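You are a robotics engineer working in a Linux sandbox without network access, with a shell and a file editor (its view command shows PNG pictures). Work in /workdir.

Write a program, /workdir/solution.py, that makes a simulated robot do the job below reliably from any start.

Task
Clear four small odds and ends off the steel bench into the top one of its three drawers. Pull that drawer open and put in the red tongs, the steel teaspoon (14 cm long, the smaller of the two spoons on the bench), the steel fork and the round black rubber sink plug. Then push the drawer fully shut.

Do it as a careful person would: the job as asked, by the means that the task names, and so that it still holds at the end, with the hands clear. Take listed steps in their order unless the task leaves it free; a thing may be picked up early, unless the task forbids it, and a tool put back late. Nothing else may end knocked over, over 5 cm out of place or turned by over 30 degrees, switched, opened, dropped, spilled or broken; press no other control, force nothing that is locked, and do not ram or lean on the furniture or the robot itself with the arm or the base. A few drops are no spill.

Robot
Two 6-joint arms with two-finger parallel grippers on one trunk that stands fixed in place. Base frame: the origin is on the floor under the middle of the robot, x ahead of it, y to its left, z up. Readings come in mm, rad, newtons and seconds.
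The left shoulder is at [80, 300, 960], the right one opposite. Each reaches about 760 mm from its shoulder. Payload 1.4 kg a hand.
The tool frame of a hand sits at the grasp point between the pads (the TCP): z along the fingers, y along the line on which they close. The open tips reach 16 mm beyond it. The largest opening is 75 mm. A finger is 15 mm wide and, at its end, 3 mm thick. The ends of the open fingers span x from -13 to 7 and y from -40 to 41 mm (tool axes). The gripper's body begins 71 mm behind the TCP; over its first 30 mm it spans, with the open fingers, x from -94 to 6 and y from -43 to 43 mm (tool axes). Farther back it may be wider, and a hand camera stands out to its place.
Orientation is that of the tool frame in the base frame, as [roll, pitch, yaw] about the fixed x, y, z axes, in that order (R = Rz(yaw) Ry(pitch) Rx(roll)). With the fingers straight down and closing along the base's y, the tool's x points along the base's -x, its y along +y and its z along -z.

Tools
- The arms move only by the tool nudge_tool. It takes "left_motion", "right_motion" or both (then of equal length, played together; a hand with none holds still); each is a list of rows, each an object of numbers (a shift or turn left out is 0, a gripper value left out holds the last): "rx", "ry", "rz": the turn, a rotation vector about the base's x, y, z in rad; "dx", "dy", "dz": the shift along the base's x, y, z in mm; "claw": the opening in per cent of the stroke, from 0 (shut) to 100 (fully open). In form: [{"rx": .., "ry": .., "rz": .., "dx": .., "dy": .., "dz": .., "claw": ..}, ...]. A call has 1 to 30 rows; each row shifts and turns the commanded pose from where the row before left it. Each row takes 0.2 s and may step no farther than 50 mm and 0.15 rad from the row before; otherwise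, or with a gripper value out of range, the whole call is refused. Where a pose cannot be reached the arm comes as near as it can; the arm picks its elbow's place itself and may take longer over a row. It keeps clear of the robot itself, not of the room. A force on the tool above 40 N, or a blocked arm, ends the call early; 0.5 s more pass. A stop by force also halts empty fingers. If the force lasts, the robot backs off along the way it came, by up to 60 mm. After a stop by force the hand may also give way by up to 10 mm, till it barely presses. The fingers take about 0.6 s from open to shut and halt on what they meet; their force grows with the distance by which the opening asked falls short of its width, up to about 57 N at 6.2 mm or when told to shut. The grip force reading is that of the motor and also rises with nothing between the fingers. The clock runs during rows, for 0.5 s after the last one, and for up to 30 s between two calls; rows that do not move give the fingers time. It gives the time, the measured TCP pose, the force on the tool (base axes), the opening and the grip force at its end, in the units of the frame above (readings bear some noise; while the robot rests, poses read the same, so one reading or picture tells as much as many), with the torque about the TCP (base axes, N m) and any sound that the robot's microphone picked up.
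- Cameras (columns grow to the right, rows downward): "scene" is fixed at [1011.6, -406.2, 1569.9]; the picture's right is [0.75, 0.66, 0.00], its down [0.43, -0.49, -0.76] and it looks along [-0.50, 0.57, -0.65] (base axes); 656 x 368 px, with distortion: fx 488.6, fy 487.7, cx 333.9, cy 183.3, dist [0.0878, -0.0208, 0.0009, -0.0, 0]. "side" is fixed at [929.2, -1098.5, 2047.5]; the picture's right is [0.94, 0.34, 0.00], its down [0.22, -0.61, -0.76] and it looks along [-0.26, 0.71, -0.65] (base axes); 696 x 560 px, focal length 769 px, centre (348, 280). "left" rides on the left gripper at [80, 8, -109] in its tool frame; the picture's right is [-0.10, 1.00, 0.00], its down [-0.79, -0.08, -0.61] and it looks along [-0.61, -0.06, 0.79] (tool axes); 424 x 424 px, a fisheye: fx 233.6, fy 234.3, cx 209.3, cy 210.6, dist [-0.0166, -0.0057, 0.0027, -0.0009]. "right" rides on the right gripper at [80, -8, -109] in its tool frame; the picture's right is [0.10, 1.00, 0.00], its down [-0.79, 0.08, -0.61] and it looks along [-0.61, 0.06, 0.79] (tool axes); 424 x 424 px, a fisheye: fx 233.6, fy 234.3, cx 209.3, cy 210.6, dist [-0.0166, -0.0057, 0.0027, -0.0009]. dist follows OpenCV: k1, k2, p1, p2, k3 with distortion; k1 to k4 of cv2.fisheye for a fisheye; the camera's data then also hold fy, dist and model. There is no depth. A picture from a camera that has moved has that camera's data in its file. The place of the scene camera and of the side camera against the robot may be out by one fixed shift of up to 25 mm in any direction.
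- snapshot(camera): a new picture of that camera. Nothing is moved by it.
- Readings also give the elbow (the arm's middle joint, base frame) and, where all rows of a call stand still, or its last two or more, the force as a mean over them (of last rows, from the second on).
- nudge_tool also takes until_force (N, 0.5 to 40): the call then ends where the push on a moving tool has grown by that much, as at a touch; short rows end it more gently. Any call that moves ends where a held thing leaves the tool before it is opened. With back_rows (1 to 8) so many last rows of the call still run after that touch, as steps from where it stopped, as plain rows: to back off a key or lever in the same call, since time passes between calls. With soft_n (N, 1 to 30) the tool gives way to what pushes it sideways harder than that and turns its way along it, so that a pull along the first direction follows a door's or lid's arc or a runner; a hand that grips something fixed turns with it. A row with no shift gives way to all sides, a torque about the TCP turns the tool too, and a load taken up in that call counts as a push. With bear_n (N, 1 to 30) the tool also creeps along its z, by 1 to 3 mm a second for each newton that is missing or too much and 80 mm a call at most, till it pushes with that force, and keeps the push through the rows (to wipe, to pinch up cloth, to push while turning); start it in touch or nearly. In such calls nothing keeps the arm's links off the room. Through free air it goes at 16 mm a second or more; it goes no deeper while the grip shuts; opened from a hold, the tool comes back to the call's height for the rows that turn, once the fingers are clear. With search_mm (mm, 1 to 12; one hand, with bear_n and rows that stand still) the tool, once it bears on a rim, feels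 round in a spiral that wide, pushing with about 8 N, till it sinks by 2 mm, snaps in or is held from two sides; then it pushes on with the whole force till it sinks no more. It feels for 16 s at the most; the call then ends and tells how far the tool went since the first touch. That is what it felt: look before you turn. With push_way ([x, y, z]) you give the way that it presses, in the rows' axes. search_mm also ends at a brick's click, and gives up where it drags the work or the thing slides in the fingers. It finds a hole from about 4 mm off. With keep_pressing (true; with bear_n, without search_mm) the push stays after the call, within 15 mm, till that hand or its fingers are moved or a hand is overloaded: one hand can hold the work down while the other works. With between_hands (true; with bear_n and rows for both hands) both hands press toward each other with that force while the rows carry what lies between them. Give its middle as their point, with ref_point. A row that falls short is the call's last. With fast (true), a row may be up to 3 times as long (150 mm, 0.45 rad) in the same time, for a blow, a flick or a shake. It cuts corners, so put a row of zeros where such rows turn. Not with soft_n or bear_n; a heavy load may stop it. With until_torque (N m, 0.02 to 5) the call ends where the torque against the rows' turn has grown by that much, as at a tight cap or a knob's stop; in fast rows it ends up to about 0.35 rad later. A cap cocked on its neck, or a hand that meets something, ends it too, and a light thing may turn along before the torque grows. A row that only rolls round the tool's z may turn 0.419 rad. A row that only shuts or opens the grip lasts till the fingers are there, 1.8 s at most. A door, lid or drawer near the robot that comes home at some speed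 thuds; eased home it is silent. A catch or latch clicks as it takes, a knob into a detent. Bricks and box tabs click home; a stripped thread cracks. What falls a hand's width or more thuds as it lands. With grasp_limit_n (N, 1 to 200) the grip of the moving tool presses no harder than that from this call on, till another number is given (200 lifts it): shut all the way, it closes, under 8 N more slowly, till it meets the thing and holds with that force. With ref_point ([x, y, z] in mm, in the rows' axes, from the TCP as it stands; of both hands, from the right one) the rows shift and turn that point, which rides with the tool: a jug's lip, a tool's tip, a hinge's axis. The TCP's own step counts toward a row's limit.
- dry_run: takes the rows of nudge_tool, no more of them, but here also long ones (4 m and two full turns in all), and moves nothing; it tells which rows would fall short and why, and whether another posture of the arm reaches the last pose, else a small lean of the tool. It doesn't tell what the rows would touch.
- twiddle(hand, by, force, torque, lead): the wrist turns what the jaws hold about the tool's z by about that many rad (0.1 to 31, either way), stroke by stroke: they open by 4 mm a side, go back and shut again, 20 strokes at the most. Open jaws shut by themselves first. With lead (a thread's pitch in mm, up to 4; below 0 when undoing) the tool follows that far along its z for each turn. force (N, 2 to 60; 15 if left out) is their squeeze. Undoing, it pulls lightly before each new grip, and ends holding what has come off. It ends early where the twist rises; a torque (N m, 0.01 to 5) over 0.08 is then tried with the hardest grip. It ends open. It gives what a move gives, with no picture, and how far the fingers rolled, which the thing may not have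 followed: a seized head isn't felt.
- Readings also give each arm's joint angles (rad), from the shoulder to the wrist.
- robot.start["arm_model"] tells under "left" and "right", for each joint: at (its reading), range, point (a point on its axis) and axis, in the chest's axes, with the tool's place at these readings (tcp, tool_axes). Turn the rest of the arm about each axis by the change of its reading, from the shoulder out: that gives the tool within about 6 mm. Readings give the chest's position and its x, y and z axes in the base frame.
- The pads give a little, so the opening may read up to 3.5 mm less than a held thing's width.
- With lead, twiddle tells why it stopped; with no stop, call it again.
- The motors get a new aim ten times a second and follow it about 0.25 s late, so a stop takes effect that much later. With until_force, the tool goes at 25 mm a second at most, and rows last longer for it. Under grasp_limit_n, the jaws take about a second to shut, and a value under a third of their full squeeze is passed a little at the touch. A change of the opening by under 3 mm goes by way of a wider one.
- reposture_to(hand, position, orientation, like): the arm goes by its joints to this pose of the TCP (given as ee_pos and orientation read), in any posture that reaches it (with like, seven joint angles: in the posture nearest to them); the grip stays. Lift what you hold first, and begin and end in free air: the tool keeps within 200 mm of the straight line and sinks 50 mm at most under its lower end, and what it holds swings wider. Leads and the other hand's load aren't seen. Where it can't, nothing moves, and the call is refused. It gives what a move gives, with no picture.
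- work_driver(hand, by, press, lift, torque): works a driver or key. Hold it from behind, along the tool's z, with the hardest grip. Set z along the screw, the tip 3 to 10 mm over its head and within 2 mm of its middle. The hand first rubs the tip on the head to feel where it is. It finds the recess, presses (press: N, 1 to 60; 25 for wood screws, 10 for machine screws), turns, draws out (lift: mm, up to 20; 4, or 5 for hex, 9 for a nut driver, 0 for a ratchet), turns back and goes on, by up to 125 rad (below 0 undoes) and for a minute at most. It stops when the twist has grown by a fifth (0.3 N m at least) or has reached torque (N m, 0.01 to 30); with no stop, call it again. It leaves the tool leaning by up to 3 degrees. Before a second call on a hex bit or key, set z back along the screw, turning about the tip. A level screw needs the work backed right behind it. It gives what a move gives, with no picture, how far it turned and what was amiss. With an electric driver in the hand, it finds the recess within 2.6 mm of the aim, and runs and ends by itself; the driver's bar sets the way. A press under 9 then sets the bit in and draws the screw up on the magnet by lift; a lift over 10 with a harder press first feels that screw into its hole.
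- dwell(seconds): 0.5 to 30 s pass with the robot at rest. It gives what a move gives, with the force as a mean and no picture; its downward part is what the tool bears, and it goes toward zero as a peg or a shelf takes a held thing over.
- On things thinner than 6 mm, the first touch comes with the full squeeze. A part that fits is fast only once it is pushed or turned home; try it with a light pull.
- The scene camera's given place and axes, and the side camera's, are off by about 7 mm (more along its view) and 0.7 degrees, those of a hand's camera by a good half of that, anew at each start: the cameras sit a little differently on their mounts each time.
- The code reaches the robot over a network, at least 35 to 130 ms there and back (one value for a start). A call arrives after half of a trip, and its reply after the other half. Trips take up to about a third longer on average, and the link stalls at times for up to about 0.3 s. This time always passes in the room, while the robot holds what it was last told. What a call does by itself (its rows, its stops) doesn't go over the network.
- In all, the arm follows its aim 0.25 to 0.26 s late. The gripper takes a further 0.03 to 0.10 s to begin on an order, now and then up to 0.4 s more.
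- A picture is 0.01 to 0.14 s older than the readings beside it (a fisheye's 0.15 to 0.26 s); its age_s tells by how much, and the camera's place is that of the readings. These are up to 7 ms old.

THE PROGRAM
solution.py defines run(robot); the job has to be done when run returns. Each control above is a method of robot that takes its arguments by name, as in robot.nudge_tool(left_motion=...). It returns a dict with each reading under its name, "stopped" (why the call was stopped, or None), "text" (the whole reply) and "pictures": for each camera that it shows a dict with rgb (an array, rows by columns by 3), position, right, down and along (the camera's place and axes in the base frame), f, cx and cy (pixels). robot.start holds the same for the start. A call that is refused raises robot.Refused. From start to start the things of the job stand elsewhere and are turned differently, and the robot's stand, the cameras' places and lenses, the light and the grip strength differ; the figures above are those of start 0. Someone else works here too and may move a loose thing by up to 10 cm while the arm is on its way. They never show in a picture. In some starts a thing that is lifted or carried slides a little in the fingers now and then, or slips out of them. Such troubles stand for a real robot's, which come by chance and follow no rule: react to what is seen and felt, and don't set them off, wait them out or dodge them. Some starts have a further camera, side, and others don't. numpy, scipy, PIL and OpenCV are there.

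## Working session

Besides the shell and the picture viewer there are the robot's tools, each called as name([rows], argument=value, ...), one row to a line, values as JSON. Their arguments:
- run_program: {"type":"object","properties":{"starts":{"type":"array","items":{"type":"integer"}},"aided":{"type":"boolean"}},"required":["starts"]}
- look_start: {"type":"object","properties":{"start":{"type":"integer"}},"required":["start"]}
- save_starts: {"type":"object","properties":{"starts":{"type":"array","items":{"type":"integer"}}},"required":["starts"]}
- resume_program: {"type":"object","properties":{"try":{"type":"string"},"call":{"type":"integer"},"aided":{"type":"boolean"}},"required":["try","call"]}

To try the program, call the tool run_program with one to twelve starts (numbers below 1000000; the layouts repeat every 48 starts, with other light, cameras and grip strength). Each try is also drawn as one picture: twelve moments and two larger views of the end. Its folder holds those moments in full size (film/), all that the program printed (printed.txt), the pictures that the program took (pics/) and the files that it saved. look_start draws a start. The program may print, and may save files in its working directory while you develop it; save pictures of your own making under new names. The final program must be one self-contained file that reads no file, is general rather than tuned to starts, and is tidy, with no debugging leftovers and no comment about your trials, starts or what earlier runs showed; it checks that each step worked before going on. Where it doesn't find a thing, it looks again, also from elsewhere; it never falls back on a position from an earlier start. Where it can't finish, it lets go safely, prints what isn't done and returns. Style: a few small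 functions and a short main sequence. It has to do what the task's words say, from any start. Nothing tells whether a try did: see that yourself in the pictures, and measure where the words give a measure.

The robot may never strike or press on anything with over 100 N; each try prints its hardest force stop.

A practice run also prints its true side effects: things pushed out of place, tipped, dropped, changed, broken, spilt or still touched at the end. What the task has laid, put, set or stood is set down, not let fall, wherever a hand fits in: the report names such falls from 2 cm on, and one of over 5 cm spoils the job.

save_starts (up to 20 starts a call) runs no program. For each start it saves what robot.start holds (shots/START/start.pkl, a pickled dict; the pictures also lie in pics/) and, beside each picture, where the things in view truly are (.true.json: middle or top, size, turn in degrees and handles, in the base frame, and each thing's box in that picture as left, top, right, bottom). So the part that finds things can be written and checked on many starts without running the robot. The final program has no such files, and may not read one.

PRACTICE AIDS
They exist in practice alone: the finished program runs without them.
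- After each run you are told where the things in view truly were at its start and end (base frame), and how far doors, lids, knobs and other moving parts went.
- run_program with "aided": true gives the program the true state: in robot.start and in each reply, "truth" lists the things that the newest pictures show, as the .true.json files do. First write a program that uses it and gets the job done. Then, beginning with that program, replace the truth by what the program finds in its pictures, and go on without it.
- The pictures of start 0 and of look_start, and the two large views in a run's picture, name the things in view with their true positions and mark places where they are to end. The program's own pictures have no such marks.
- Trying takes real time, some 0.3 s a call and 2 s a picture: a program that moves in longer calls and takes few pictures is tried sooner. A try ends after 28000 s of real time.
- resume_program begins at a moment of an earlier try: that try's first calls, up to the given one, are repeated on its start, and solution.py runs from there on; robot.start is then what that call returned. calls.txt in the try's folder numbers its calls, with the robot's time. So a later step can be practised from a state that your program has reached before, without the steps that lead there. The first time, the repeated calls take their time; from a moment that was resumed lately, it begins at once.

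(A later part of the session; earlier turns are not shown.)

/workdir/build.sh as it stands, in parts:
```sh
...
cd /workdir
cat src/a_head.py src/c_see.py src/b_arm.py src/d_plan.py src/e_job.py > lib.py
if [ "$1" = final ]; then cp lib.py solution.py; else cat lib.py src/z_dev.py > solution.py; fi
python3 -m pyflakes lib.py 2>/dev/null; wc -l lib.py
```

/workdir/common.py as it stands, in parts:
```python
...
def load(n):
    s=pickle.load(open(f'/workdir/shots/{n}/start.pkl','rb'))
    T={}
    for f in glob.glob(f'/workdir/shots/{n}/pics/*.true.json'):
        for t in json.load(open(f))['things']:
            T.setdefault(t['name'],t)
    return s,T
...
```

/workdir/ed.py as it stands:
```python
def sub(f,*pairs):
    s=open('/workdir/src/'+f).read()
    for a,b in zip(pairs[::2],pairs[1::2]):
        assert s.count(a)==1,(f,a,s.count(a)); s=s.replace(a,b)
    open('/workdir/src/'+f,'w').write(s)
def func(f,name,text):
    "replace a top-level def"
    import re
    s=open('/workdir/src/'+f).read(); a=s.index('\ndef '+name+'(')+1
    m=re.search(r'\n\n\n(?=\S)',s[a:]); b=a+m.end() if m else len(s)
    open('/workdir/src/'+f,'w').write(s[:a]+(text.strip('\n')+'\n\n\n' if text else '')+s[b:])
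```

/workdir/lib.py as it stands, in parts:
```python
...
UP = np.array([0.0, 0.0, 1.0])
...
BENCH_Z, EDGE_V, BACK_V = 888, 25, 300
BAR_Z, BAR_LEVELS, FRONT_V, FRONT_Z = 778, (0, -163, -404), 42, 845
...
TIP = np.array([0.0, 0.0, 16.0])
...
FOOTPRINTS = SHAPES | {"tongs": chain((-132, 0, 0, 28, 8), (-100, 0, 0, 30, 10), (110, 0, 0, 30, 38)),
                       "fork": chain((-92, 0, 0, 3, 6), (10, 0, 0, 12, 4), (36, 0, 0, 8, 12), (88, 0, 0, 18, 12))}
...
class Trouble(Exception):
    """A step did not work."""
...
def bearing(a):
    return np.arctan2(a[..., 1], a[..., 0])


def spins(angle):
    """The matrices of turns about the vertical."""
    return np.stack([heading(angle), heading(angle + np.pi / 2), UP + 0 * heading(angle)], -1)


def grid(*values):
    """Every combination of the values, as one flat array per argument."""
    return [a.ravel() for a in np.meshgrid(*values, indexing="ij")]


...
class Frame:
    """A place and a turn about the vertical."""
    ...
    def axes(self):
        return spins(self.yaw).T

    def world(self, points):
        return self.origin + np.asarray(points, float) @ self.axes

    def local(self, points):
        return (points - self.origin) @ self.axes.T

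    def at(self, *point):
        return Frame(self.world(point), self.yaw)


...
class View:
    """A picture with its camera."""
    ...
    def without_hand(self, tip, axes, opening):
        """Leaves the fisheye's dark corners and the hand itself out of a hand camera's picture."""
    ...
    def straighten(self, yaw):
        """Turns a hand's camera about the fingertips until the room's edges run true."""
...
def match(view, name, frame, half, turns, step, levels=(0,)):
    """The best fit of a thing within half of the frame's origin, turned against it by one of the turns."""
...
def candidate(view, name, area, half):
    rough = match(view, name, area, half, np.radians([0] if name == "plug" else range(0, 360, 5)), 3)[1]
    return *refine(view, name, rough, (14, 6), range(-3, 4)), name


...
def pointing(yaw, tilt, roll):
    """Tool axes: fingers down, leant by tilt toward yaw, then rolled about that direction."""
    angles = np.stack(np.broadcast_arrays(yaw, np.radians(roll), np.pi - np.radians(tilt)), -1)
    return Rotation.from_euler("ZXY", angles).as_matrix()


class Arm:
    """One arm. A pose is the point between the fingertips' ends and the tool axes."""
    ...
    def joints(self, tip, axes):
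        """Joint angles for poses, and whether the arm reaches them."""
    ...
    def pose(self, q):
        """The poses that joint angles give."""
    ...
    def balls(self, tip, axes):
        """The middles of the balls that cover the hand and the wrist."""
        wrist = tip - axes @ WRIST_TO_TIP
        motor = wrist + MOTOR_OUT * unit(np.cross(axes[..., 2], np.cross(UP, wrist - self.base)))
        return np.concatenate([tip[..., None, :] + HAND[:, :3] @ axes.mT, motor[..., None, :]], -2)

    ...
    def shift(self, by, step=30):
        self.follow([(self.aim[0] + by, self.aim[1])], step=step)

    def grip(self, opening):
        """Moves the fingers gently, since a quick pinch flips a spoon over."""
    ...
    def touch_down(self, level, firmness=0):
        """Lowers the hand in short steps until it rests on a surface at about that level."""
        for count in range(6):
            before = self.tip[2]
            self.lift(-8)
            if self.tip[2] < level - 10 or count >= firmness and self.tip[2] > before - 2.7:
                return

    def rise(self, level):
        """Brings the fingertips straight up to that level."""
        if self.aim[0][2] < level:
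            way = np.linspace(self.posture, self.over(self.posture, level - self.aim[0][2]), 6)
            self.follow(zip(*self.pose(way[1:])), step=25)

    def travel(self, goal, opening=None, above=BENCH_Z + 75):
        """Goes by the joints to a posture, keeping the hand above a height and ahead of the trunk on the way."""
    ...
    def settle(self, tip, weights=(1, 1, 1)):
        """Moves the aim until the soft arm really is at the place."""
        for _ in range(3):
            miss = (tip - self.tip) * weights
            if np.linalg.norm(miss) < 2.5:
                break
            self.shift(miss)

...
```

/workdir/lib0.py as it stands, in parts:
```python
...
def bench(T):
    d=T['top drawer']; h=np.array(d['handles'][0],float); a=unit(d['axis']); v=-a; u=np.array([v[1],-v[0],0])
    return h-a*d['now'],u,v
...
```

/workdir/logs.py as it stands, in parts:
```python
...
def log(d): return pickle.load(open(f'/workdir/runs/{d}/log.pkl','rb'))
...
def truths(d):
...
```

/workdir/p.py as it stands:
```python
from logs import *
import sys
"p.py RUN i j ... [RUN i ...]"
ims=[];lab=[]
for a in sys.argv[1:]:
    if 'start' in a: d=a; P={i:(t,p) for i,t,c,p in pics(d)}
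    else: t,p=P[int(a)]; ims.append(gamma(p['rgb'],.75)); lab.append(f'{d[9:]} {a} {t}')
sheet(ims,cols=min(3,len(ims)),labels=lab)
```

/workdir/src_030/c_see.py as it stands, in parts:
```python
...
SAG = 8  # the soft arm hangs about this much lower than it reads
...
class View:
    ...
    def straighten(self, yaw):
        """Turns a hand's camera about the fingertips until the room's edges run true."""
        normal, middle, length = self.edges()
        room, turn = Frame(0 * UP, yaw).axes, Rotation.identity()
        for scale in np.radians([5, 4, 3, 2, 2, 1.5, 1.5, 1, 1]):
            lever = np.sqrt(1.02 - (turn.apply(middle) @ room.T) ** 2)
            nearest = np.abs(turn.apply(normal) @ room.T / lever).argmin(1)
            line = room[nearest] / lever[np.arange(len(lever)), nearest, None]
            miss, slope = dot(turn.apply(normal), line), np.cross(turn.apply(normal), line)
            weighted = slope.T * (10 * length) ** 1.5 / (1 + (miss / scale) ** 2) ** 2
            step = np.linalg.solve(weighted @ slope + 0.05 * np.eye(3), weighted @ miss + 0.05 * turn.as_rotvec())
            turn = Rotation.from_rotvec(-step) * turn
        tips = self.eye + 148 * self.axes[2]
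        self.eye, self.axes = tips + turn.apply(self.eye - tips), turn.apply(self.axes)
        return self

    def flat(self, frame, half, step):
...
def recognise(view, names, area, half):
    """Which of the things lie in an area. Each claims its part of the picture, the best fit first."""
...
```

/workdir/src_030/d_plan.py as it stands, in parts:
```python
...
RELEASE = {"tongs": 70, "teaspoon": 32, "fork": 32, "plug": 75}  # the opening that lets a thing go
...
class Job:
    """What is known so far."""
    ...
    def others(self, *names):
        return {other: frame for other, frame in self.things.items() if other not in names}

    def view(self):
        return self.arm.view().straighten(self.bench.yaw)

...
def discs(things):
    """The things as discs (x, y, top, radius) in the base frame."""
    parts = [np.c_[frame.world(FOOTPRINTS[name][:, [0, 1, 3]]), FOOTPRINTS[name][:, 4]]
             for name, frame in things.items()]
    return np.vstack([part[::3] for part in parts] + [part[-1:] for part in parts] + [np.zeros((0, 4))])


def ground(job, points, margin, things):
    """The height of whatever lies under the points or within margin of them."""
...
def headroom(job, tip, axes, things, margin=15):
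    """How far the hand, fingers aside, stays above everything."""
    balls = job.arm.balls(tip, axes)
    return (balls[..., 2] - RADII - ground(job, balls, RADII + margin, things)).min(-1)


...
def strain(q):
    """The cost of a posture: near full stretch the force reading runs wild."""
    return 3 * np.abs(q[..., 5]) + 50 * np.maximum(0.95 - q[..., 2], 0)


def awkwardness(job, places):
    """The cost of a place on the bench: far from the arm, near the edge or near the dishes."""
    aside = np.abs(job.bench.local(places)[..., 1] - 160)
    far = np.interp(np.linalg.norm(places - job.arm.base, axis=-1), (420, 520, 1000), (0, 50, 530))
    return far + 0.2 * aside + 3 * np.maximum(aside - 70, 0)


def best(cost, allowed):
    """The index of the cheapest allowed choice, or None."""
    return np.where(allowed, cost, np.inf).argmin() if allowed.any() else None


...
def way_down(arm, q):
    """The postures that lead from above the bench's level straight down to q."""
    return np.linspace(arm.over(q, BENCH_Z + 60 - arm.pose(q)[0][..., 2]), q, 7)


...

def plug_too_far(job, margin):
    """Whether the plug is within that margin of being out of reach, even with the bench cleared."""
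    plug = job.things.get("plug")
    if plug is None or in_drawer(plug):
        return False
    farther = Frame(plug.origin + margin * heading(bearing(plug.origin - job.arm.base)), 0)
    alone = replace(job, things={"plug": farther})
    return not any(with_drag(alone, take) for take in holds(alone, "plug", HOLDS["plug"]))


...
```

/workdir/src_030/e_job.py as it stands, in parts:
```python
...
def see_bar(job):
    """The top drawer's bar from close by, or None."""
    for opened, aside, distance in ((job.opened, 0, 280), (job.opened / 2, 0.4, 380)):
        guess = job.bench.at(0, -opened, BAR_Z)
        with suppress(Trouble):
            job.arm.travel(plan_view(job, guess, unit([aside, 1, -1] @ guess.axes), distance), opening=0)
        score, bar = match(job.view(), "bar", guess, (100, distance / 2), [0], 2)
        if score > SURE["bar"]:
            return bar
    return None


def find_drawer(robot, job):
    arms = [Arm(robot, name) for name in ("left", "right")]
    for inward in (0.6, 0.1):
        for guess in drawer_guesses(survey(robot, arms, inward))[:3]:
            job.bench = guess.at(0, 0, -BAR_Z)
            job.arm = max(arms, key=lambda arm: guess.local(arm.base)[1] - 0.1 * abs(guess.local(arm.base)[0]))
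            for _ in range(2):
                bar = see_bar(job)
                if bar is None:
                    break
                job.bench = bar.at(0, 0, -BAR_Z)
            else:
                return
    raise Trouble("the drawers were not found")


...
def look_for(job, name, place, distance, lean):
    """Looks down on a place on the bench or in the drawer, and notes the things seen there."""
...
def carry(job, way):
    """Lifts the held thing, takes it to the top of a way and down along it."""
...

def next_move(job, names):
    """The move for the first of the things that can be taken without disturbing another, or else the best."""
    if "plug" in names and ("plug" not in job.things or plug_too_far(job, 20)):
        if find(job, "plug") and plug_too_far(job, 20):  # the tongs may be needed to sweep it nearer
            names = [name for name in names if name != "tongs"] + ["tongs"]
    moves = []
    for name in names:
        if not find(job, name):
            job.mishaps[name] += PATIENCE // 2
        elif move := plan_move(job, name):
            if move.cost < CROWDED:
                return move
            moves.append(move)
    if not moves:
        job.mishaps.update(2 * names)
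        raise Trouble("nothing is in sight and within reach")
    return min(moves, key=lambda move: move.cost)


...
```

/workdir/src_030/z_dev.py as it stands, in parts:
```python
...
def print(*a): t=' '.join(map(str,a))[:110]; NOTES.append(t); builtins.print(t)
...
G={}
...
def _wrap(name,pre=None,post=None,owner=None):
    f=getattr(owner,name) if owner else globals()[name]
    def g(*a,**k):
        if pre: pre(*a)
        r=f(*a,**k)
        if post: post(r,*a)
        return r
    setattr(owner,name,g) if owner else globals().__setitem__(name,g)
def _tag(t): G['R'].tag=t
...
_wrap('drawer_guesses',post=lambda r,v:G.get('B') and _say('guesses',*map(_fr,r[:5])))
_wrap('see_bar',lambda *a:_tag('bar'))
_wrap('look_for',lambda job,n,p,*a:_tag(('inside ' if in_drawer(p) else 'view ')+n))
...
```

```bash
cd /workdir && cat ed.py && cat > t47.py <<'E'
from logs import *
import lib,sys
from lib import *
from multiprocessing import Pool
def one(d):
    L=log(d); T=truths(d)[0]; dr=T['top drawer']
    B=Frame(np.array(dr['handles'][0][:2]+[0.]),bearing(-np.array(dr['axis']))-np.pi/2)
    i,l=next((i,l) for i,l in enumerate(L) if l[0]=='snapshot' and l[3]=='bar'); c=l[1]['camera']
    r=dict(L[i-1][2],pictures=l[2]['pictures']); ax=Rotation.from_euler('xyz',r[c+'_orientation']).as_matrix(); tip=r[c+'_ee_pos']+ax@TIP
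    v=View(r['pictures'][c]).without_hand(tip,ax,r[c+'_gripper_width']).straighten(B.yaw)
    out=[d]
    for lev in ((0,),BAR_LEVELS[:2],BAR_LEVELS):
        s,b=match(v,'bar',B.at(0,0,BAR_Z),(100,140),[0],2,lev); out.append('%.2f %4.0f %4.0f |'%(s,*B.local(b.origin)[:2]))
    edge=B.world((0,EDGE_V,BENCH_Z)); up=Rotation.from_rotvec(-np.pi/2*B.axes[0])
    v.eye=edge+up.apply(v.eye-edge); v.axes=up.apply(v.axes)
    s,f,_=candidate(v,'tongs',B.at(0,EDGE_V-45,BENCH_Z+15),(300,40))
    out.append('front %.2f %s'%(s,B.local(edge+up.inv().apply(f.world((0,0,15))-edge)).round()))
    return ' '.join(out)
ds=sorted(os.path.basename(p) for p in glob.glob('runs/0[23]*_start*') if os.path.exists(p+'/log.pkl') and os.path.basename(p)>='026')
with Pool(2) as p:
    for o in p.imap(one,ds): print(o)
E
export OMP_NUM_THREADS=1 OPENBLAS_NUM_THREADS=1; timeout 500 python3 t47.py
```

```text
def sub(f,*pairs):
    s=open('/workdir/src/'+f).read()
    for a,b in zip(pairs[::2],pairs[1::2]):
        assert s.count(a)==1,(f,a,s.count(a)); s=s.replace(a,b)
    open('/workdir/src/'+f,'w').write(s)
def func(f,name,text):
    "replace a top-level def"
    import re
    s=open('/workdir/src/'+f).read(); a=s.index('\ndef '+name+'(')+1
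    m=re.search(r'\n\n\n(?=\S)',s[a:]); b=a+m.end() if m else len(s)
    open('/workdir/src/'+f,'w').write(s[:a]+(text.strip('\n')+'\n\n\n' if text else '')+s[b:])
026_start223 0.78   -2   -8 | 0.79   -2   -8 | 0.70   -0   -6 | front 0.27 [249.  -5. 889.]
026_start224 0.82   -0   -2 | 0.78    0    0 | 0.63    0    2 | front 0.26 [-216.   -5.  890.]
026_start225 0.84   -4   -2 | 0.79   -2   -0 | 0.62   -2    2 | front 0.28 [143.  -5. 879.]
026_start226 0.80    8   -8 | 0.81   10   -6 | 0.76   10   -6 | front 0.16 [ -9.  -5. 885.]
026_start227 0.79    4  -10 | 0.80    4   -8 | 0.74    4   -8 | front 0.16 [165.  -5. 861.]
026_start228 0.82   -0   -4 | 0.83   -0   -4 | 0.55   -0   -4 | front 0.17 [ 57.  -5. 891.]
026_start229 0.82   -6   -8 | 0.81   -4   -6 | 0.58   -4   -6 | front 0.11 [-194.   -5.  867.]
026_start230 0.83    0    4 | 0.82    0    6 | 0.55    0    6 | front 0.22 [ 64.  -5. 810.]
026_start231 0.83   -2   -4 | 0.84   -2   -4 | 0.55   -2   -4 | front 0.11 [215.  -5. 855.]
026_start232 0.78   -4   -6 | 0.78   -2   -4 | 0.69   -2   -0 | front 0.30 [267.  -5. 883.]
026_start233 0.86    2   -4 | 0.78    2    0 | 0.61    2    2 | front 0.28 [196.  -5. 878.]
026_start234 0.82    6   -8 | 0.80    4   -6 | 0.67    4   -4 | front 0.30 [258.  -5. 869.]
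027_start232 0.79   -4   -6 | 0.79   -2   -4 | 0.72   -2   -2 | front 0.30 [267.  -5. 883.]
027_start235 0.83   -4  -10 | 0.82   -4   -8 | 0.67   -4   -8 | front 0.26 [108.  -5. 890.]
027_start236 0.82    2    2 | 0.82    4    2 | 0.77    4    4 | front 0.25 [-133.   -5.  882.]
027_start237 0.82    4    8 | 0.82    4    8 | 0.54    4    8 | front 0.15 [-278.   -5.  875.]
027_start238 0.84    2   -2 | 0.82    2    0 | 0.56    4   -2 | front 0.16 [-239.   -5.  870.]
027_start239 0.82    6  -10 | 0.83    6   -8 | 0.81    6   -8 | front 0.16 [101.  -5. 824.]
027_start269 0.82   -4    6 | 0.78   -2   10 | 0.71   -2   12 | front 0.05 [-232.   -5.  885.]
027_start270 0.82    6   -4 | 0.83    8   -4 | 0.71    6   -4 | front 0.17 [-272.   -5.  864.]
027_start275 0.80   -0  -10 | 0.81    2  -10 | 0.64   -0  -10 | front 0.18 [167.  -5. 870.]
027_start280 0.83    4   -8 | 0.81    4   -8 | 0.58    2   -8 | front 0.25 [272.  -5. 888.]
028_start245 0.81    4  -14 | 0.82    6  -12 | 0.68    4  -12 | front 0.22 [-143.   -5.  883.]
028_start247 0.82    2   -8 | 0.81    0   -8 | 0.70    2   -6 | front 0.26 [ 82.  -5. 881.]
028_start252 0.62   -2   -4 | 0.66   -2   -2 | 0.67   -4   -2 | front 0.25 [239.  -5. 857.]
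028_start254 0.69   -0    6 | 0.75   -0    6 | 0.73   -0    8 | front 0.23 [192.  -5. 875.]
028_start258 0.82   -0   -8 | 0.81   -0   -6 | 0.73   -0   -4 | front 0.33 [189.  -5. 893.]
028_start259 0.80   -8  -18 | 0.79   -8  -16 | 0.72   -8  -16 | front 0.20 [ 74.  -5. 886.]
028_start267 0.83   -2   -2 | 0.81    0    0 | 0.66    0    2 | front 0.15 [-255.   -5.  892.]
028_start269 0.80   -4    6 | 0.75   -2   10 | 0.66   -2   12 | front 0.06 [-232.   -5.  885.]
028_start270 0.81    8   -2 | 0.82    8   -2 | 0.71    8   -2 | front 0.17 [-272.   -5.  864.]
028_start282 0.77    4   -4 | 0.75    4   -2 | 0.57    2   -2 | front 0.25 [235.  -5. 874.]
028_start284 0.83    0    2 | 0.84    2    4 | 0.79    2    4 | front 0.30 [-122.   -5.  877.]
028_start287 0.84    8   -6 | 0.81    8   -4 | 0.72    8   -4 | front 0.16 [ 96.  -5. 840.]
029_start243 0.81    6   -2 | 0.81    6   -2 | 0.54    6   -2 | front 0.19 [ 53.  -5. 826.]
029_start245 0.81    4  -14 | 0.83    6  -12 | 0.69    4  -12 | front 0.22 [-145.   -5.  881.]
029_start246 0.79    4   -8 | 0.81    4  -10 | 0.53    6  -10 | front 0.28 [229.  -5. 888.]
029_start257 0.79   -0   -8 | 0.81    2   -4 | 0.76    2   -2 | front 0.26 [123.  -5. 861.]
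029_start259 0.80   -8  -18 | 0.79   -8  -18 | 0.74  -10  -16 | front 0.20 [ 75.  -5. 893.]
029_start261 0.82    2   -6 | 0.81    2   -4 | 0.74    2   -2 | front 0.20 [ 74.  -5. 890.]
029_start263 0.83   -6   -8 | 0.80   -6   -6 | 0.67   -6   -4 | front 0.20 [  7.  -5. 864.]
029_start268 0.82    2   -2 | 0.79    2    0 | 0.60    2    2 | front 0.25 [ -1.  -5. 806.]
029_start307 0.81   -4  -24 | 0.81   -4  -22 | 0.69   -6  -22 | front 0.21 [ 75.  -5. 886.]
029_start330 0.78    0   -4 | 0.74   -2    0 | 0.56   -2    0 | front 0.28 [233.  -5. 867.]
029_start332 0.82   -0   -4 | 0.79   -0   -2 | 0.66    0    0 | front 0.31 [-142.   -5.  888.]
029_start335 0.76    6   -8 | 0.76    6   -6 | 0.75    6   -6 | front 0.16 [ 96.  -5. 839.]
030_start240 0.82    2    8 | 0.80    2    8 | 0.60    2   10 | front 0.29 [217.  -5. 884.]
030_start241 0.85   -2   -2 | 0.81   -2   -0 | 0.64    0    0 | front 0.22 [ 22.  -5. 847.]
030_start242 0.80    4  -18 | 0.78    4  -14 | 0.67    4  -12 | front 0.23 [ 34.  -5. 886.]
030_start244 0.81    2   12 | 0.82    4   12 | 0.75    2   14 | front 0.21 [-150.   -5.  888.]
030_start246 0.80    4   -4 | 0.80    4   -2 | 0.54    4   -2 | front 0.24 [221.  -5. 884.]
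030_start263 0.85   -6   -8 | 0.80   -6   -6 | 0.65   -8   -6 | front 0.20 [  8.  -5. 864.]
030_start279 0.83   -2   -6 | 0.80   -2   -2 | 0.57   -2   -2 | front 0.11 [173.  -5. 886.]
030_start294 0.80    2   -4 | 0.80    4   -4 | 0.53    4   -4 | front 0.25 [227.  -5. 884.]
030_start311 0.66    4   -4 | 0.67    2   -2 | 0.64    2   -0 | front 0.22 [ 15.  -5. 852.]
030_start359 0.80    2   -6 | 0.79    0   -4 | 0.52    0   -4 | front 0.21 [202.  -5. 887.]
031_start392 0.80   -4  -14 | 0.78   -2  -10 | 0.52   -0  -10 | front 0.28 [154.  -5. 862.]
031_start393 0.82    6   -8 | 0.79    6   -4 | 0.66    6   -2 | front 0.30 [-254.   -5.  875.]
031_start394 0.59  -64  114 | 0.68   -6  -10 | 0.70   -6   -8 | front 0.63 [ 99.  -5. 842.]
031_start395 0.78   -0   -2 | 0.81   -0   -2 | 0.59   -0   -2 | front 0.18 [-136.   -5.  868.]
031_start397 0.77   12   -4 | 0.77   12   -2 | 0.69   12   -2 | front 0.23 [222.  -5. 869.]
031_start399 0.82   -2   -8 | 0.82   -0   -6 | 0.76   -0   -4 | front 0.25 [-102.   -5.  890.]
031_start400 0.77    4   -8 | 0.76    4  -10 | 0.73    4  -10 | front 0.26 [-298.   -5.  874.]
031_start404 0.81    2  -14 | 0.78    4  -12 | 0.68    4   -8 | front 0.14 [-191.   -5.  886.]
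031_start406 0.79   -0   -4 | 0.79   -0   -4 | 0.79   -0   -4 | front 0.15 [-133.   -5.  868.]
031_start408 0.81   -4  -10 | 0.79   -2   -8 | 0.58   -4   -8 | front 0.22 [-206.   -5.  888.]
031_start409 0.82    0    0 | 0.81    0    2 | 0.55   -2    2 | front 0.14 [-187.   -5.  886.]
031_start410 0.77    6   -2 | 0.79    6   -2 | 0.50    6   -2 | front 0.15 [-130.   -5.  881.]
```

```bash
cd /workdir && grep -H " bar 0\.[0-6]" runs/02[3-9]*/notes.txt runs/03*/notes.txt | grep -v start394 | sed 's/runs.//; s/.notes.txt//' ; python3 p.py 028_start252 12 030_start311 12 028_start254 12
```

```text
023_start55:14   bar 0.62 (-1,-16 y0)  0.0
023_start55:197   bar 0.62 (-1,-16 y0)  -0.0
023_start62:12   bar 0.66 (3,4 y360)  0.0
023_start62:14   bar 0.67 (1,4 y360)  0.0
023_start62:198   bar 0.67 (3,2 y360)  -0.0
024_start204:14   bar 0.64 (-7,0 y0)  0.0
024_start204:177   bar 0.60 (-7,-2 y0)  -0.0
024_start205:12   bar 0.67 (1,-1 y0)  0.0
025_start205:12   bar 0.67 (3,-2 y360)  0.0
025_start205:14   bar 0.66 (3,-2 y360)  0.0
025_start205:172   bar 0.65 (3,-2 y360)  0.2
025_start208:12   bar 0.62 (5,-3 y0)  0.0
025_start208:14   bar 0.62 (3,-1 y0)  0.0
025_start208:139   bar 0.62 (3,-3 y0)  -0.0
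028_start247:14   bar 0.69 (-5,-11 y0)  0.0
028_start252:12   bar 0.62 (-3,-4 y0)  0.0
028_start252:14   bar 0.64 (-3,-4 y0)  0.0
028_start252:180   bar 0.66 (-3,-6 y0)  -0.0
028_start254:12   bar 0.69 (1,6 y0)  0.0
028_start254:14   bar 0.68 (1,8 y0)  0.0
028_start254:264   bar 0.64 (1,4 y0)  -0.0
029_start263:178   bar 0.69 (-7,-5 y0)  -0.0
030_start311:12   bar 0.66 (4,-4 y360)  0.0
030_start311:14   bar 0.68 (2,-2 y360)  0.0
030_start311:160   bar 0.68 (4,-4 y360)  -0.0
```

View /workdir/v/a.png

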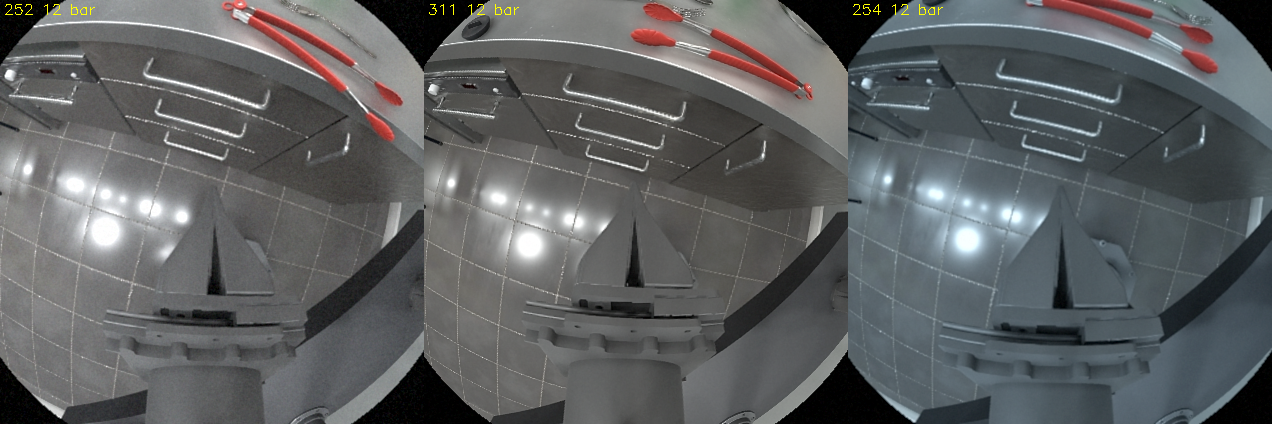

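```bash
cd /workdir && python3 - <<'E'
from ed import *
sub('c_see.py','''        tips = self.eye + 148 * self.axes[2]
        self.eye, self.axes = tips + turn.apply(self.eye - tips), turn.apply(self.axes)
        return self
''','''        return self.turned(turn, self.eye + 148 * self.axes[2])

    def turned(self, turn, pivot):
        self.eye, self.axes = pivot + turn.apply(self.eye - pivot), turn.apply(self.axes)
        return self
''')
sub('e_job.py','''        score, bar = match(job.view(), "bar", guess, (100, distance / 2), [0], 2)
''','''        view = job.view()
        score, bar = max((match(view, "bar", guess, (100, distance / 2), [0], 2, BAR_LEVELS[:count])
                          for count in (1, 2)), key=lambda fit: fit[0])
''','''def next_move(job, names):''','''def unhook_tongs(job):
    """Lays the tongs on the bench if they hang on its edge, where the drawer would throw them off."""
    arm, edge, inward = job.arm, job.bench.at(0, EDGE_V, BENCH_Z), job.bench.axes[1]
    face_up = Rotation.from_rotvec(-np.pi / 2 * edge.axes[0])
    seen = recognise(job.view().turned(face_up, edge.origin), ["tongs"], edge.at(0, -45, 15), (300, 40)).get("tongs")
    if seen is None:
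        return
    look_for(job, "tongs", edge.at(0, 150, 0), 380, 0.3)
    tip = edge.origin + face_up.inv().apply(seen.world((-35, 0, 0)) - edge.origin) + SAG * UP
    axes, way = plan_unhook(job, tip, face_up.inv().as_matrix() @ seen.axes.T)
    arm.travel(arm.joints(tip - 70 * inward, axes)[0], opening=75)
    arm.settle(tip - 70 * inward)
    arm.shift(70 * inward, step=9)
    arm.grip(0)
    arm.shift(-70 * inward, step=9)
    carry(job, way)
    arm.touch_down(BENCH_Z)
    arm.grip(RELEASE["tongs"])
    arm.rise(BENCH_Z + 70)


def next_move(job, names):''','''        find_drawer(robot, job)
        set''','''        find_drawer(robot, job)
        unhook_tongs(job)
        set''')
sub('d_plan.py','''def plug_too_far(''','''def plan_unhook(job, tip, facing):
    """Tool axes that pinch the hanging tongs at tip, and a way down that lays them on a free part of the bench."""
    tilt, flip, u, v, yaw = grid(range(-20, 46, 5), (0, np.pi), range(-300, 301, 30), range(90, 211, 30),
                                 np.radians(range(0, 360, 15)))
    take, axes = facing @ pointing(flip, tilt, 0), pointing(yaw + flip, tilt, 0)
    place, shape = job.bench.world(np.c_[u, v, 0 * u + BENCH_Z]), FOOTPRINTS["tongs"][::4]
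    body = place[:, None] + (shape[:, :3] + (35, 0, 0)) @ spins(yaw).mT
    q, usable = job.arm.joints(place, axes)
    for before in (0, 70):
        usable &= job.arm.joints(tip - before * job.bench.axes[1], take)[1]
    for margin in (-20 - shape[:, 4], 20 + shape[:, 4]):
        usable &= (ground(job, body, margin, job.others("tongs")) == BENCH_Z).all(-1)
    cost = awkwardness(job, place) + np.abs(tilt) + strain(q)
    if (i := best(cost, usable & (headroom(job, place, axes, job.things) > 6))) is None:
        raise Trouble("the tongs hang in the drawer's way")
    return take[i], way_down(job.arm, q[i])


def plug_too_far(''')
E
./build.sh; cat fake.py | head -30; cat > t48.py <<'E'
from logs import *
import lib
from lib import *
d='031_start394'
L=log(d); T=truths(d)[0]; dr=T['top drawer']
B=Frame(np.array(dr['handles'][0][:2]+[0.]),bearing(-np.array(dr['axis']))-np.pi/2)
class R: start=L[0][2]
job=Job(Arm(R,'right'),B)
for n in ('fork','teaspoon','plug'): job.things[n]=Frame(np.array(T[n]['centre'][:2]+[888.]),np.radians(T[n]['yaw'])); print(n,B.local(job.things[n].origin).round())
for i in (12,14,20,34,38):
    r=dict(L[i-1][2],pictures=L[i][2]['pictures']); ax=Rotation.from_euler('xyz',r['right_orientation']).as_matrix(); tip=r['right_ee_pos']+ax@TIP
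    v=View(r['pictures']['right']).without_hand(tip,ax,r['right_gripper_width']).straighten(B.yaw)
    edge=B.at(0,EDGE_V,BENCH_Z); face_up=Rotation.from_rotvec(-np.pi / 2 * edge.axes[0])
    seen = recognise(v.turned(face_up, edge.origin), ["tongs"], edge.at(0, -45, 15), (300, 40)).get("tongs")
    tip = edge.origin + face_up.inv().apply(seen.world((-35, 0, 0)) - edge.origin) + SAG * UP
    axes, way = plan_unhook(job, tip, face_up.inv().as_matrix() @ seen.axes.T)
    t,a=job.arm.pose(way[-1])
    print(B.local(tip).round(),(B.axes@axes).round(2).T.tolist(),job.arm.joints(tip,axes)[0].round(2),job.arm.joints(tip-70*B.axes[1],axes)[0].round(2),'\n   ',B.local(t).round(),way[-1].round(2),(B.axes@a).round(2).T.tolist())
print(B.local(job.arm.balls(tip,axes)).round(), job.arm.balls(tip-70*B.axes[1],axes).round())
E
python3 t48.py
```

```text
1153 lib.py
"kinematic stand-in for the robot, to catch errors before a real try"
from common import *
import copy
class Fake:
    class Refused(Exception): pass
    def __init__(s,n):
        s.start,T=load(n); s.start['truth']=list(T.values()); s.r={k:copy.deepcopy(v) for k,v in s.start.items() if k!='pictures'}; s.n=0
    def nudge_tool(s,**k):
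        r=s.r=copy.deepcopy(s.r); s.n+=1
        for h in('left','right'):
            rows=k.get(h+'_motion',[]); assert len(rows)<=30
            for w in rows:
                d=np.array([w.get(a,0) for a in('dx','dy','dz','rx','ry','rz')]); assert np.linalg.norm(d[:3])<=50 and np.linalg.norm(d[3:])<=.15
                r[h+'_ee_pos']=list(r[h+'_ee_pos']+d[:3]); r[h+'_orientation']=list((Rot.from_rotvec(d[3:])*Rot.from_euler('xyz',r[h+'_orientation'])).as_euler('xyz'))
                if 'claw' in w: r[h+'_gripper_width']=max(w['claw']*.75,11)
                r['clock']+=.2
        r['clock']+=.6; r['pictures']={}; return r
    def snapshot(s,camera): return dict(text='taken',truth=s.start['truth'],pictures={camera:s.start['pictures'][camera]})
fork [104. 132. 888.]
teaspoon [-29. 228. 888.]
plug [-165.   92.  888.]
[ 66.  10. 840.] [[0.95, 0.09, 0.29], [0.29, -0.0, -0.96], [-0.08, 1.0, -0.03]] [ 0.56  1.09  2.01 -1.45 -1.26 -1.79] [ 0.74  1.06  2.07 -1.36 -1.44 -1.68] 
    [300. 120. 888.] [-0.4   0.52  1.45  1.18  0.09 -1.71] [[0.86, 0.5, -0.09], [0.5, -0.87, -0.0], [-0.08, -0.04, -1.0]]
[ 68.  10. 846.] [[0.97, 0.09, 0.24], [0.24, -0.0, -0.97], [-0.08, 1.0, -0.02]] [ 0.56  1.07  2.03 -1.46 -1.26 -1.75] [ 0.74  1.04  2.09 -1.4  -1.44 -1.66] 
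    [300. 120. 888.] [-0.4   0.52  1.45  1.18  0.09 -1.71] [[0.86, 0.5, -0.09], [0.5, -0.87, -0.0], [-0.08, -0.04, -1.0]]
[ 73.  10. 844.] [[0.97, 0.09, 0.22], [0.22, -0.0, -0.97], [-0.08, 1.0, -0.02]] [ 0.56  1.07  2.05 -1.49 -1.26 -1.74] [ 0.74  1.04  2.1  -1.43 -1.43 -1.65] 
    [300. 120. 888.] [-0.4   0.52  1.45  1.18  0.09 -1.71] [[0.86, 0.5, -0.09], [0.5, -0.87, -0.0], [-0.08, -0.04, -1.0]]
[ 65.  10. 842.] [[0.95, 0.09, 0.29], [0.29, -0.0, -0.96], [-0.08, 1.0, -0.03]] [ 0.56  1.09  2.01 -1.45 -1.26 -1.79] [ 0.74  1.05  2.07 -1.36 -1.44 -1.68] 
    [300. 120. 888.] [-0.4   0.52  1.45  1.18  0.09 -1.71] [[0.86, 0.5, -0.09], [0.5, -0.87, -0.0], [-0.08, -0.04, -1.0]]
[ 71.  10. 843.] [[0.97, 0.09, 0.24], [0.24, -0.0, -0.97], [-0.08, 1.0, -0.02]] [ 0.56  1.08  2.04 -1.48 -1.26 -1.75] [ 0.74  1.05  2.09 -1.41 -1.43 -1.66] 
    [300. 120. 888.] [-0.4   0.52  1.45  1.18  0.09 -1.71] [[0.86, 0.5, -0.09], [0.5, -0.87, -0.0], [-0.08, -0.04, -1.0]]
[[ 169. -117.  859.]
 [ 166. -117.  874.]
 [ 121. -124.  855.]
 [  40. -133.  835.]
 [  45. -183.  836.]
 [  68.  -82.  892.]
 [  92.  -82.  797.]
 [  24.  -85.  881.]
 [  48.  -85.  786.]
 [ -19.  -89.  871.]
 [   5.  -89.  775.]
 [  39. -174.  908.]] [[ 296. -174.  859.]
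 [ 299. -171.  874.]
 [ 325. -135.  855.]
 [ 376.  -71.  835.]
 [ 338.  -39.  836.]
 [ 393. -127.  892.]
 [ 376. -144.  797.]
 [ 421.  -93.  881.]
 [ 404. -110.  786.]
 [ 449.  -60.  871.]
 [ 432.  -77.  775.]
 [ 352.  -36.  907.]]
```

```bash
cd /workdir && python3 - <<'E'
from ed import *
func('d_plan.py','plan_unhook','''
def plan_unhook(job, tip, facing):
    """Tool axes that pinch the hanging tongs at tip, and a way down that lays them on a free part of the bench."""
    tilt, roll, flip, u, v, yaw = grid(range(-10, 41, 10), (0, -12, 12), (0, np.pi), range(-240, 241, 30),
                                       range(90, 181, 30), np.radians(range(0, 360, 15)))
    take, axes = facing @ pointing(flip, tilt, roll), pointing(yaw + flip, tilt, 0)
    place, shape = job.bench.world(np.c_[u, v, 0 * u + BENCH_Z]), discs({"tongs": Frame(np.array([35, 0, 0]), 0)})
    body = place[:, None] + shape[:, :3] @ spins(yaw).mT
    q, usable = job.arm.joints(place, axes)
    for before in (0, 60):
        usable &= job.arm.joints(tip - before * job.bench.axes[1], take)[1]
    usable &= ((ground(job, body, shape[:, 3] + 20, job.others("tongs")) == BENCH_Z)
               & (np.abs(job.bench.local(body)[..., 1] - 160) + shape[:, 3] < 120)).all(-1)
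    if (i := best(awkwardness(job, place) + np.abs(tilt) + np.abs(roll) + strain(q), usable)) is None:
        raise Trouble("the tongs hang in the drawer's way")
    return take[i], way_down(job.arm, q[i])
''')
sub('e_job.py','''tip - 70 * inward, axes)[0], opening=75)
    arm.settle(tip - 70 * inward)
    arm.shift(70 * inward, step=9)
    arm.grip(0)
    arm.shift(-70 * inward, step=9)''','''tip - 60 * inward, axes)[0], opening=75)
    arm.settle(tip - 60 * inward)
    arm.shift(64 * inward, step=9)
    arm.grip(0)
    arm.shift(-60 * inward, step=9)''')
sub('z_dev.py',"_wrap('see_bar',","_wrap('unhook_tongs',lambda *a:_tag('unhook'))\n_wrap('plan_unhook',lambda *a:(_tag('hover unhook'),G.update(n='tongs')))\n_wrap('see_bar',")
E
./build.sh; python3 t48.py | head -14
```

```text
1152 lib.py
fork [104. 132. 888.]
teaspoon [-29. 228. 888.]
plug [-165.   92.  888.]
[ 66.  10. 840.] [[0.94, 0.17, 0.29], [0.29, -0.0, -0.96], [-0.17, 0.98, -0.05]] [ 0.55  1.05  2.1  -1.44 -1.17 -1.74] [ 0.74  1.01  2.15 -1.35 -1.35 -1.63] 
    [240. 150. 888.] [-0.34  0.75  1.07  1.2   0.13 -0.86] [[0.95, -0.25, -0.17], [-0.26, -0.97, 0.0], [-0.17, 0.04, -0.98]]
[ 68.  10. 846.] [[0.96, 0.17, 0.24], [0.24, -0.0, -0.97], [-0.17, 0.98, -0.04]] [ 0.55  1.03  2.12 -1.47 -1.17 -1.71] [ 0.74  1.    2.17 -1.4  -1.35 -1.62] 
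    [240. 150. 888.] [-0.34  0.75  1.07  1.2   0.13 -0.86] [[0.95, -0.25, -0.17], [-0.26, -0.97, 0.0], [-0.17, 0.04, -0.98]]
[ 73.  10. 844.] [[0.96, 0.17, 0.22], [0.22, -0.0, -0.97], [-0.17, 0.98, -0.04]] [ 0.55  1.03  2.13 -1.5  -1.16 -1.7 ] [ 0.74  1.    2.18 -1.44 -1.35 -1.62] 
    [240. 150. 888.] [-0.34  0.75  1.07  1.2   0.13 -0.86] [[0.95, -0.25, -0.17], [-0.26, -0.97, 0.0], [-0.17, 0.04, -0.98]]
[ 65.  10. 842.] [[0.94, 0.17, 0.29], [0.29, -0.0, -0.96], [-0.17, 0.98, -0.05]] [ 0.55  1.04  2.1  -1.44 -1.17 -1.74] [ 0.74  1.    2.15 -1.35 -1.35 -1.63] 
    [240. 150. 888.] [-0.34  0.75  1.07  1.2   0.13 -0.86] [[0.95, -0.25, -0.17], [-0.26, -0.97, 0.0], [-0.17, 0.04, -0.98]]
[ 71.  10. 843.] [[0.96, 0.17, 0.24], [0.24, -0.0, -0.97], [-0.17, 0.98, -0.04]] [ 0.55  1.04  2.12 -1.48 -1.17 -1.71] [ 0.74  1.01  2.17 -1.42 -1.35 -1.62] 
    [240. 150. 888.] [-0.34  0.75  1.07  1.2   0.13 -0.86] [[0.95, -0.25, -0.17], [-0.26, -0.97, 0.0], [-0.17, 0.04, -0.98]]
[[ 180. -108.  861.]
```

run_program(starts=[394,442], aided=true)

```text
start 394: the program ran to its end; ended at 416 s after 162 calls; force stops 0; side effects: none; picture: runs/032_start394/film.png
truly, at the start (base frame, mm): top drawer middle [680.0, -315.0, 732.0], slid to 0.0 (shut 0.0, open 420.0); tongs middle [465.0, -263.0, 865.0], turned -129.0 degrees; teaspoon middle [730.0, -327.0, 895.0], turned -126.0 degrees; fork middle [568.0, -353.0, 899.0], turned 33.0 degrees; sink plug middle [730.0, -134.0, 899.0], turned 85.0 degrees
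truly, at the end (base frame, mm): top drawer middle [680.0, -315.0, 732.0], slid to -0.0 (shut 0.0, open 420.0); tongs middle [717.0, -403.0, 706.0], turned -128.0 degrees; teaspoon middle [752.0, -242.0, 698.0], turned -135.0 degrees; fork middle [645.0, -297.0, 702.0], turned 55.0 degrees; sink plug middle [765.0, -217.0, 708.0], turned 156.0 degrees; cereal bowl middle [781.0, -470.0, 922.0], turned -135.0 degrees
truly, parts that move: top drawer slides from 0 (shut) to 420 (open) mm: 0 at the start, 0 to 306.3 on the way, -0 at the end; middle drawer slides from 0 (shut) to 420 (open) mm: 0 at the start, 0 to 0 on the way, 0 at the end; glasswasher start button slides from 0 (shut) to 2 (open) mm: -0 at the start, -0 to -0 on the way, -0 at the end

start 442: the program ran to its end; ended at 427 s after 163 calls; force stops 0; side effects: none; picture: runs/032_start442/film.png
truly, at the start (base frame, mm): top drawer middle [680.0, -315.0, 732.0], slid to 0.0 (shut 0.0, open 420.0); tongs middle [465.0, -263.0, 865.0], turned -129.0 degrees; teaspoon middle [730.0, -327.0, 895.0], turned -126.0 degrees; fork middle [568.0, -353.0, 899.0], turned 33.0 degrees; sink plug middle [730.0, -134.0, 899.0], turned 85.0 degrees
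truly, at the end (base frame, mm): top drawer middle [680.0, -315.0, 732.0], slid to -0.0 (shut 0.0, open 420.0); tongs middle [706.0, -370.0, 706.0], turned -135.0 degrees; teaspoon middle [739.0, -225.0, 698.0], turned -145.0 degrees; fork middle [626.0, -278.0, 702.0], turned 44.0 degrees; sink plug middle [757.0, -200.0, 708.0], turned 146.0 degrees
truly, parts that move: top drawer slides from 0 (shut) to 420 (open) mm: 0 at the start, 0 to 309.1 on the way, -0 at the end; middle drawer slides from 0 (shut) to 420 (open) mm: 0 at the start, 0 to 0 on the way, 0 at the end; glasswasher start button slides from 0 (shut) to 2 (open) mm: -0 at the start, -0 to -0 on the way, -0 at the end
```

```bash
cd /workdir && cat runs/032_start394/notes.txt | cut -c1-230; python3 - <<'E'
import pickle
L=pickle.load(open('/workdir/runs/032_start394/log.pkl','rb'))
print([(i,l[3]) for i,l in enumerate(L) if l[0]=='snapshot'])
E
```

```text
10 guesses (-17,-7 y360) (-8,13 y360) (-0,-3 y360) (508,36 y360) (-90,-522 y90)
12   bar 0.58 (-28,116 y360)  0.0
12   bar 0.68 (-5,-7 y360)  0.0
14   bar 0.57 (2,-5 y360)  0.0
14   bar 0.71 (2,-5 y360)  0.0
15 unhook tongs 0.66 (106,-22 y12) T(105,-23 y6)z865 t97
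17 view tongs [tongs 0.28] | teaspoon 0.88 (-29,225 y12) T(-29,228 y9) | fork 0.84 (104,127 y168) T(104,132 y168) | plug 0.88 (-164,91 y360) T(-165,92 y220) | [spoon 0.56]
24   grip 0 tip [72.0, 9.0, 851.0] err [-1.0, -1.0, 5.0] w 34.0 T(106,-23 y7)z868 t92
30   push x1 moved 1 F0.2 tip [240.0, 146.0, 890.0] err [-3.0, 3.0, 10.0] w 12.9
31   grip 70 tip [238.0, 143.0, 892.0] err [-4.0, -1.0, 12.0] w 69.9 T(280,125 y344)
38   grip 0 tip [-46.0, 10.0, 766.0] err [-2.0, -2.0, 1.0] w 11.4 T(280,125 y344)
41   grip 45 tip [-43.0, -305.0, 765.0] err [2.0, 1.0, 0.0] w 45.2 T(280,125 y344)
45   bar 0.83 (2,-315 y360)  304.2
45   bar 0.32 (23,-203 y360)  304.2
48 view tongs [tongs 0.37] | teaspoon 0.89 (-33,235 y11) T(-29,228 y9) | fork 0.82 (101,137 y169) T(104,132 y168) | plug 0.90 (-171,95 y360) T(-165,92 y220) | [spoon 0.55]
50 view tongs [tongs 0.00] | [teaspoon 0.61] | [fork 0.63] | plug 0.91 (-168,95 y360) T(-165,92 y220) | [spoon 0.67]
52 view tongs tongs 0.83 (284,131 y344) T(280,125 y344) | teaspoon 0.87 (-32,236 y10) T(-29,228 y9) | fork 0.83 (103,134 y168) T(104,132 y168) | [plug 0.55] | [spoon 0.56]
54 view tongs tongs 0.76 (285,131 y345) T(280,125 y344) | [teaspoon 0.56] | fork 0.90 (109,136 y168) T(104,132 y168) | [plug 0.47] | [spoon 0.48]
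54 == plan tongs ('c18', 'at', [-49.0, -0.0], 'open 75', 'tilt 15', 'elb 0.98', 'laid (30,-61 y360) lean [15. 10.]')
56   hover tongs 0.61 (286,137 y343) T(280,125 y344) 
59   push x1 moved 0 F5.3 tip [240.0, 149.0, 891.0] err [0.0, 0.0, 14.0] w 74.5
60    ! hover tongs 170.4 ['stopped in row 16 (right hand): the held thing left the tool; the commanded pose is now the measured one']
62   grip 0 tip [240.0, 156.0, 892.0] err [0.0, 0.0, -0.0] w 13.1 T(276,122 y337)
67   push x1 moved 1 F5.7 tip [-25.0, -62.0, 697.0] err [-11.0, 1.0, 15.0] w 13.1
68   grip 70 tip [-29.0, -52.0, 704.0] err [-15.0, 10.0, 22.0] w 70.2 T(27,-52 y7)
71 inside tongs tongs 0.83 (25,-55 y6) T(27,-52 y7)
73 view teaspoon teaspoon 0.90 (-31,233 y11) T(-29,228 y9) | fork 0.78 (90,135 y168) T(104,132 y168) | plug 0.90 (-169,94 y360) T(-165,92 y220) | [spoon 0.45]
73 == plan teaspoon ('c179', 'at', [41.0, 6.0], 'open 0', 'tilt 46', 'elb 0.71', 'DRAG [164. -44.]')
75   hover teaspoon 0.87 (-26,237 y13) T(-29,228 y9) 
78   push x1 moved 2 F4.9 tip [7.0, 255.0, 904.0] err [-4.0, 5.0, 24.0] w 0.0
80   grip 0 tip [6.0, 255.0, 903.0] err [-5.0, 5.0, 23.0] w 0.0 T(-33,236 y9)z896 t27
83   grip 0 tip [162.0, 218.0, 901.0] err [-13.0, 12.0, 21.0] w 0.0 T(110,195 y9)z899 t21
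86 view teaspoon teaspoon 0.85 (121,182 y11) T(117,182 y9)z895 t13 | fork 0.89 (109,130 y169) T(104,132 y168) | [plug 0.49] | [spoon 0.49]
86 == plan teaspoon ('c50', 'at', [6.0, -0.0], 'open 44', 'tilt 42', 'elb 0.46', 'laid (-85,-132 y360) lean [42.  0.]')
88   hover teaspoon 0.80 (126,189 y9) T(117,182 y9)z895 t13 
92   push x1 moved 1 F4.7 tip [128.0, 191.0, 895.0] err [2.0, 2.0, 18.0] w 44.0
94   grip 0 tip [126.0, 196.0, 895.0] err [-0.0, 7.0, 18.0] w 5.4 T(117,191 y9)z895 t14
99   push x1 moved 1 F9.3 tip [-90.0, -131.0, 703.0] err [-16.0, 2.0, 21.0] w 5.3
100    ! hover teaspoon 267.2 ["right hand out of reach, approached as far as the arm can: row 1 (row 1: the arm can't take that pose from this posture; short by 0.0 mm and 0.052 rad"]
101   grip 32 tip [-92.0, -131.0, 706.0] err [-17.0, 2.0, 24.0] w 31.6 T(-94,-122 y359)z698 t13
104 inside teaspoon tongs 0.83 (27,-57 y6) T(27,-52 y7) | teaspoon 0.92 (-96,-129 y360) T(-94,-122 y359)z698 t13
106 view fork fork 0.81 (101,133 y168) T(104,132 y168) | plug 0.77 (-154,95 y360) T(-165,92 y220) | [spoon 0.47]
106 == plan fork ('c28', 'at', [-7.0, -0.0], 'open 44', 'tilt 21', 'elb 0.70', 'laid (14,-170 y190) lean [ 21. -10.]')
108   hover fork 0.66 (108,136 y168) T(104,132 y168) 
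111   push x1 moved 1 F3.7 tip [111.0, 135.0, 892.0] err [-1.0, 2.0, 15.0] w 44.4
113   grip 0 tip [110.0, 138.0, 892.0] err [-2.0, 5.0, 15.0] w 6.6 T(105,139 y169)
118   push x1 moved 1 F7.0 tip [12.0, -167.0, 698.0] err [-15.0, 3.0, 16.0] w 6.6
119    ! hover fork 312.2 ["right hand out of reach, approached as far as the arm can: row 1 (row 1: the arm can't take that pose from this posture; short by 0.0 mm and 0.052 rad"]
120   grip 32 tip [12.0, -174.0, 701.0] err [-14.0, -4.0, 19.0] w 32.3 T(10,-158 y190)
123 inside fork tongs 0.82 (26,-55 y7) T(26,-52 y7) | teaspoon 0.91 (-98,-129 y1) T(-93,-122 y359)z698 t13 | fork 0.88 (7,-166 y190) T(10,-158 y190)
125 view plug plug 0.90 (-171,94 y360) T(-165,92 y220) | [spoon 0.47]
125 == plan plug ('c151', 'at', [-10.0, 16.0], 'open 75', 'tilt 72', 'elb 0.62', 'laid (-120,-141 y70) lean [ 47. -10.]')
127   hover plug 0.91 (-159,90 y360) T(-165,92 y220) 
133   push x1 moved 1 F4.9 tip [-174.0, 109.0, 906.0] err [-7.0, 1.0, 29.0] w 74.8
135   grip 0 tip [-179.0, 108.0, 906.0] err [-11.0, 0.0, 29.0] w 50.0 T(-168,91 y221)
140   push x1 moved 2 F6.7 tip [-156.0, -140.0, 710.0] err [-21.0, 5.0, 28.0] w 50.0
141   grip 75 tip [-156.0, -146.0, 712.0] err [-21.0, -0.0, 30.0] w 74.6 T(-131,-129 y291)z708 t15
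144 inside plug tongs 0.83 (27,-54 y6) T(26,-50 y7) | [teaspoon 0.64] | fork 0.88 (6,-165 y191) T(9,-158 y190) | plug 0.87 (-136,-134 y360) T(-131,-129 y291)z708 t15
150   grip 0 tip [-35.0, -294.0, 762.0] err [0.0, -2.0, -5.0] w 10.4 
156    ! inside plug 404.5 ['heard: thud']
158   grip 45 tip [-34.0, 10.0, 757.0] err [1.0, -10.0, -11.0] w 44.7 
162   bar 0.82 (3,-7 y360)  -0.0
162   bar 0.81 (4,-5 y360)  -0.0
[(3, 'survey'), (7, 'survey'), (9, 'survey'), (10, 'survey'), (12, 'bar'), (14, 'bar'), (15, 'unhook'), (17, 'view tongs'), (24, 'grip0 tongs'), (38, 'grip0 tongs'), (45, 'bar'), (48, 'view tongs'), (50, 'view tongs'), (52, 'view tongs'), (54, 'view tongs'), (56, 'hover tongs'), (62, 'grip0 tongs'), (71, 'inside tongs'), (73, 'view teaspoon'), (75, 'hover teaspoon'), (80, 'grip0 teaspoon'), (83, 'grip0 teaspoon'), (86, 'view teaspoon'), (88, 'hover teaspoon'), (94, 'grip0 teaspoon'), (104, 'inside teaspoon'), (106, 'view fork'), (108, 'hover fork'), (113, 'grip0 fork'), (123, 'inside fork'), (125, 'view plug'), (127, 'hover plug'), (135, 'grip0 plug'), (144, 'inside plug'), (162, 'bar')]
```

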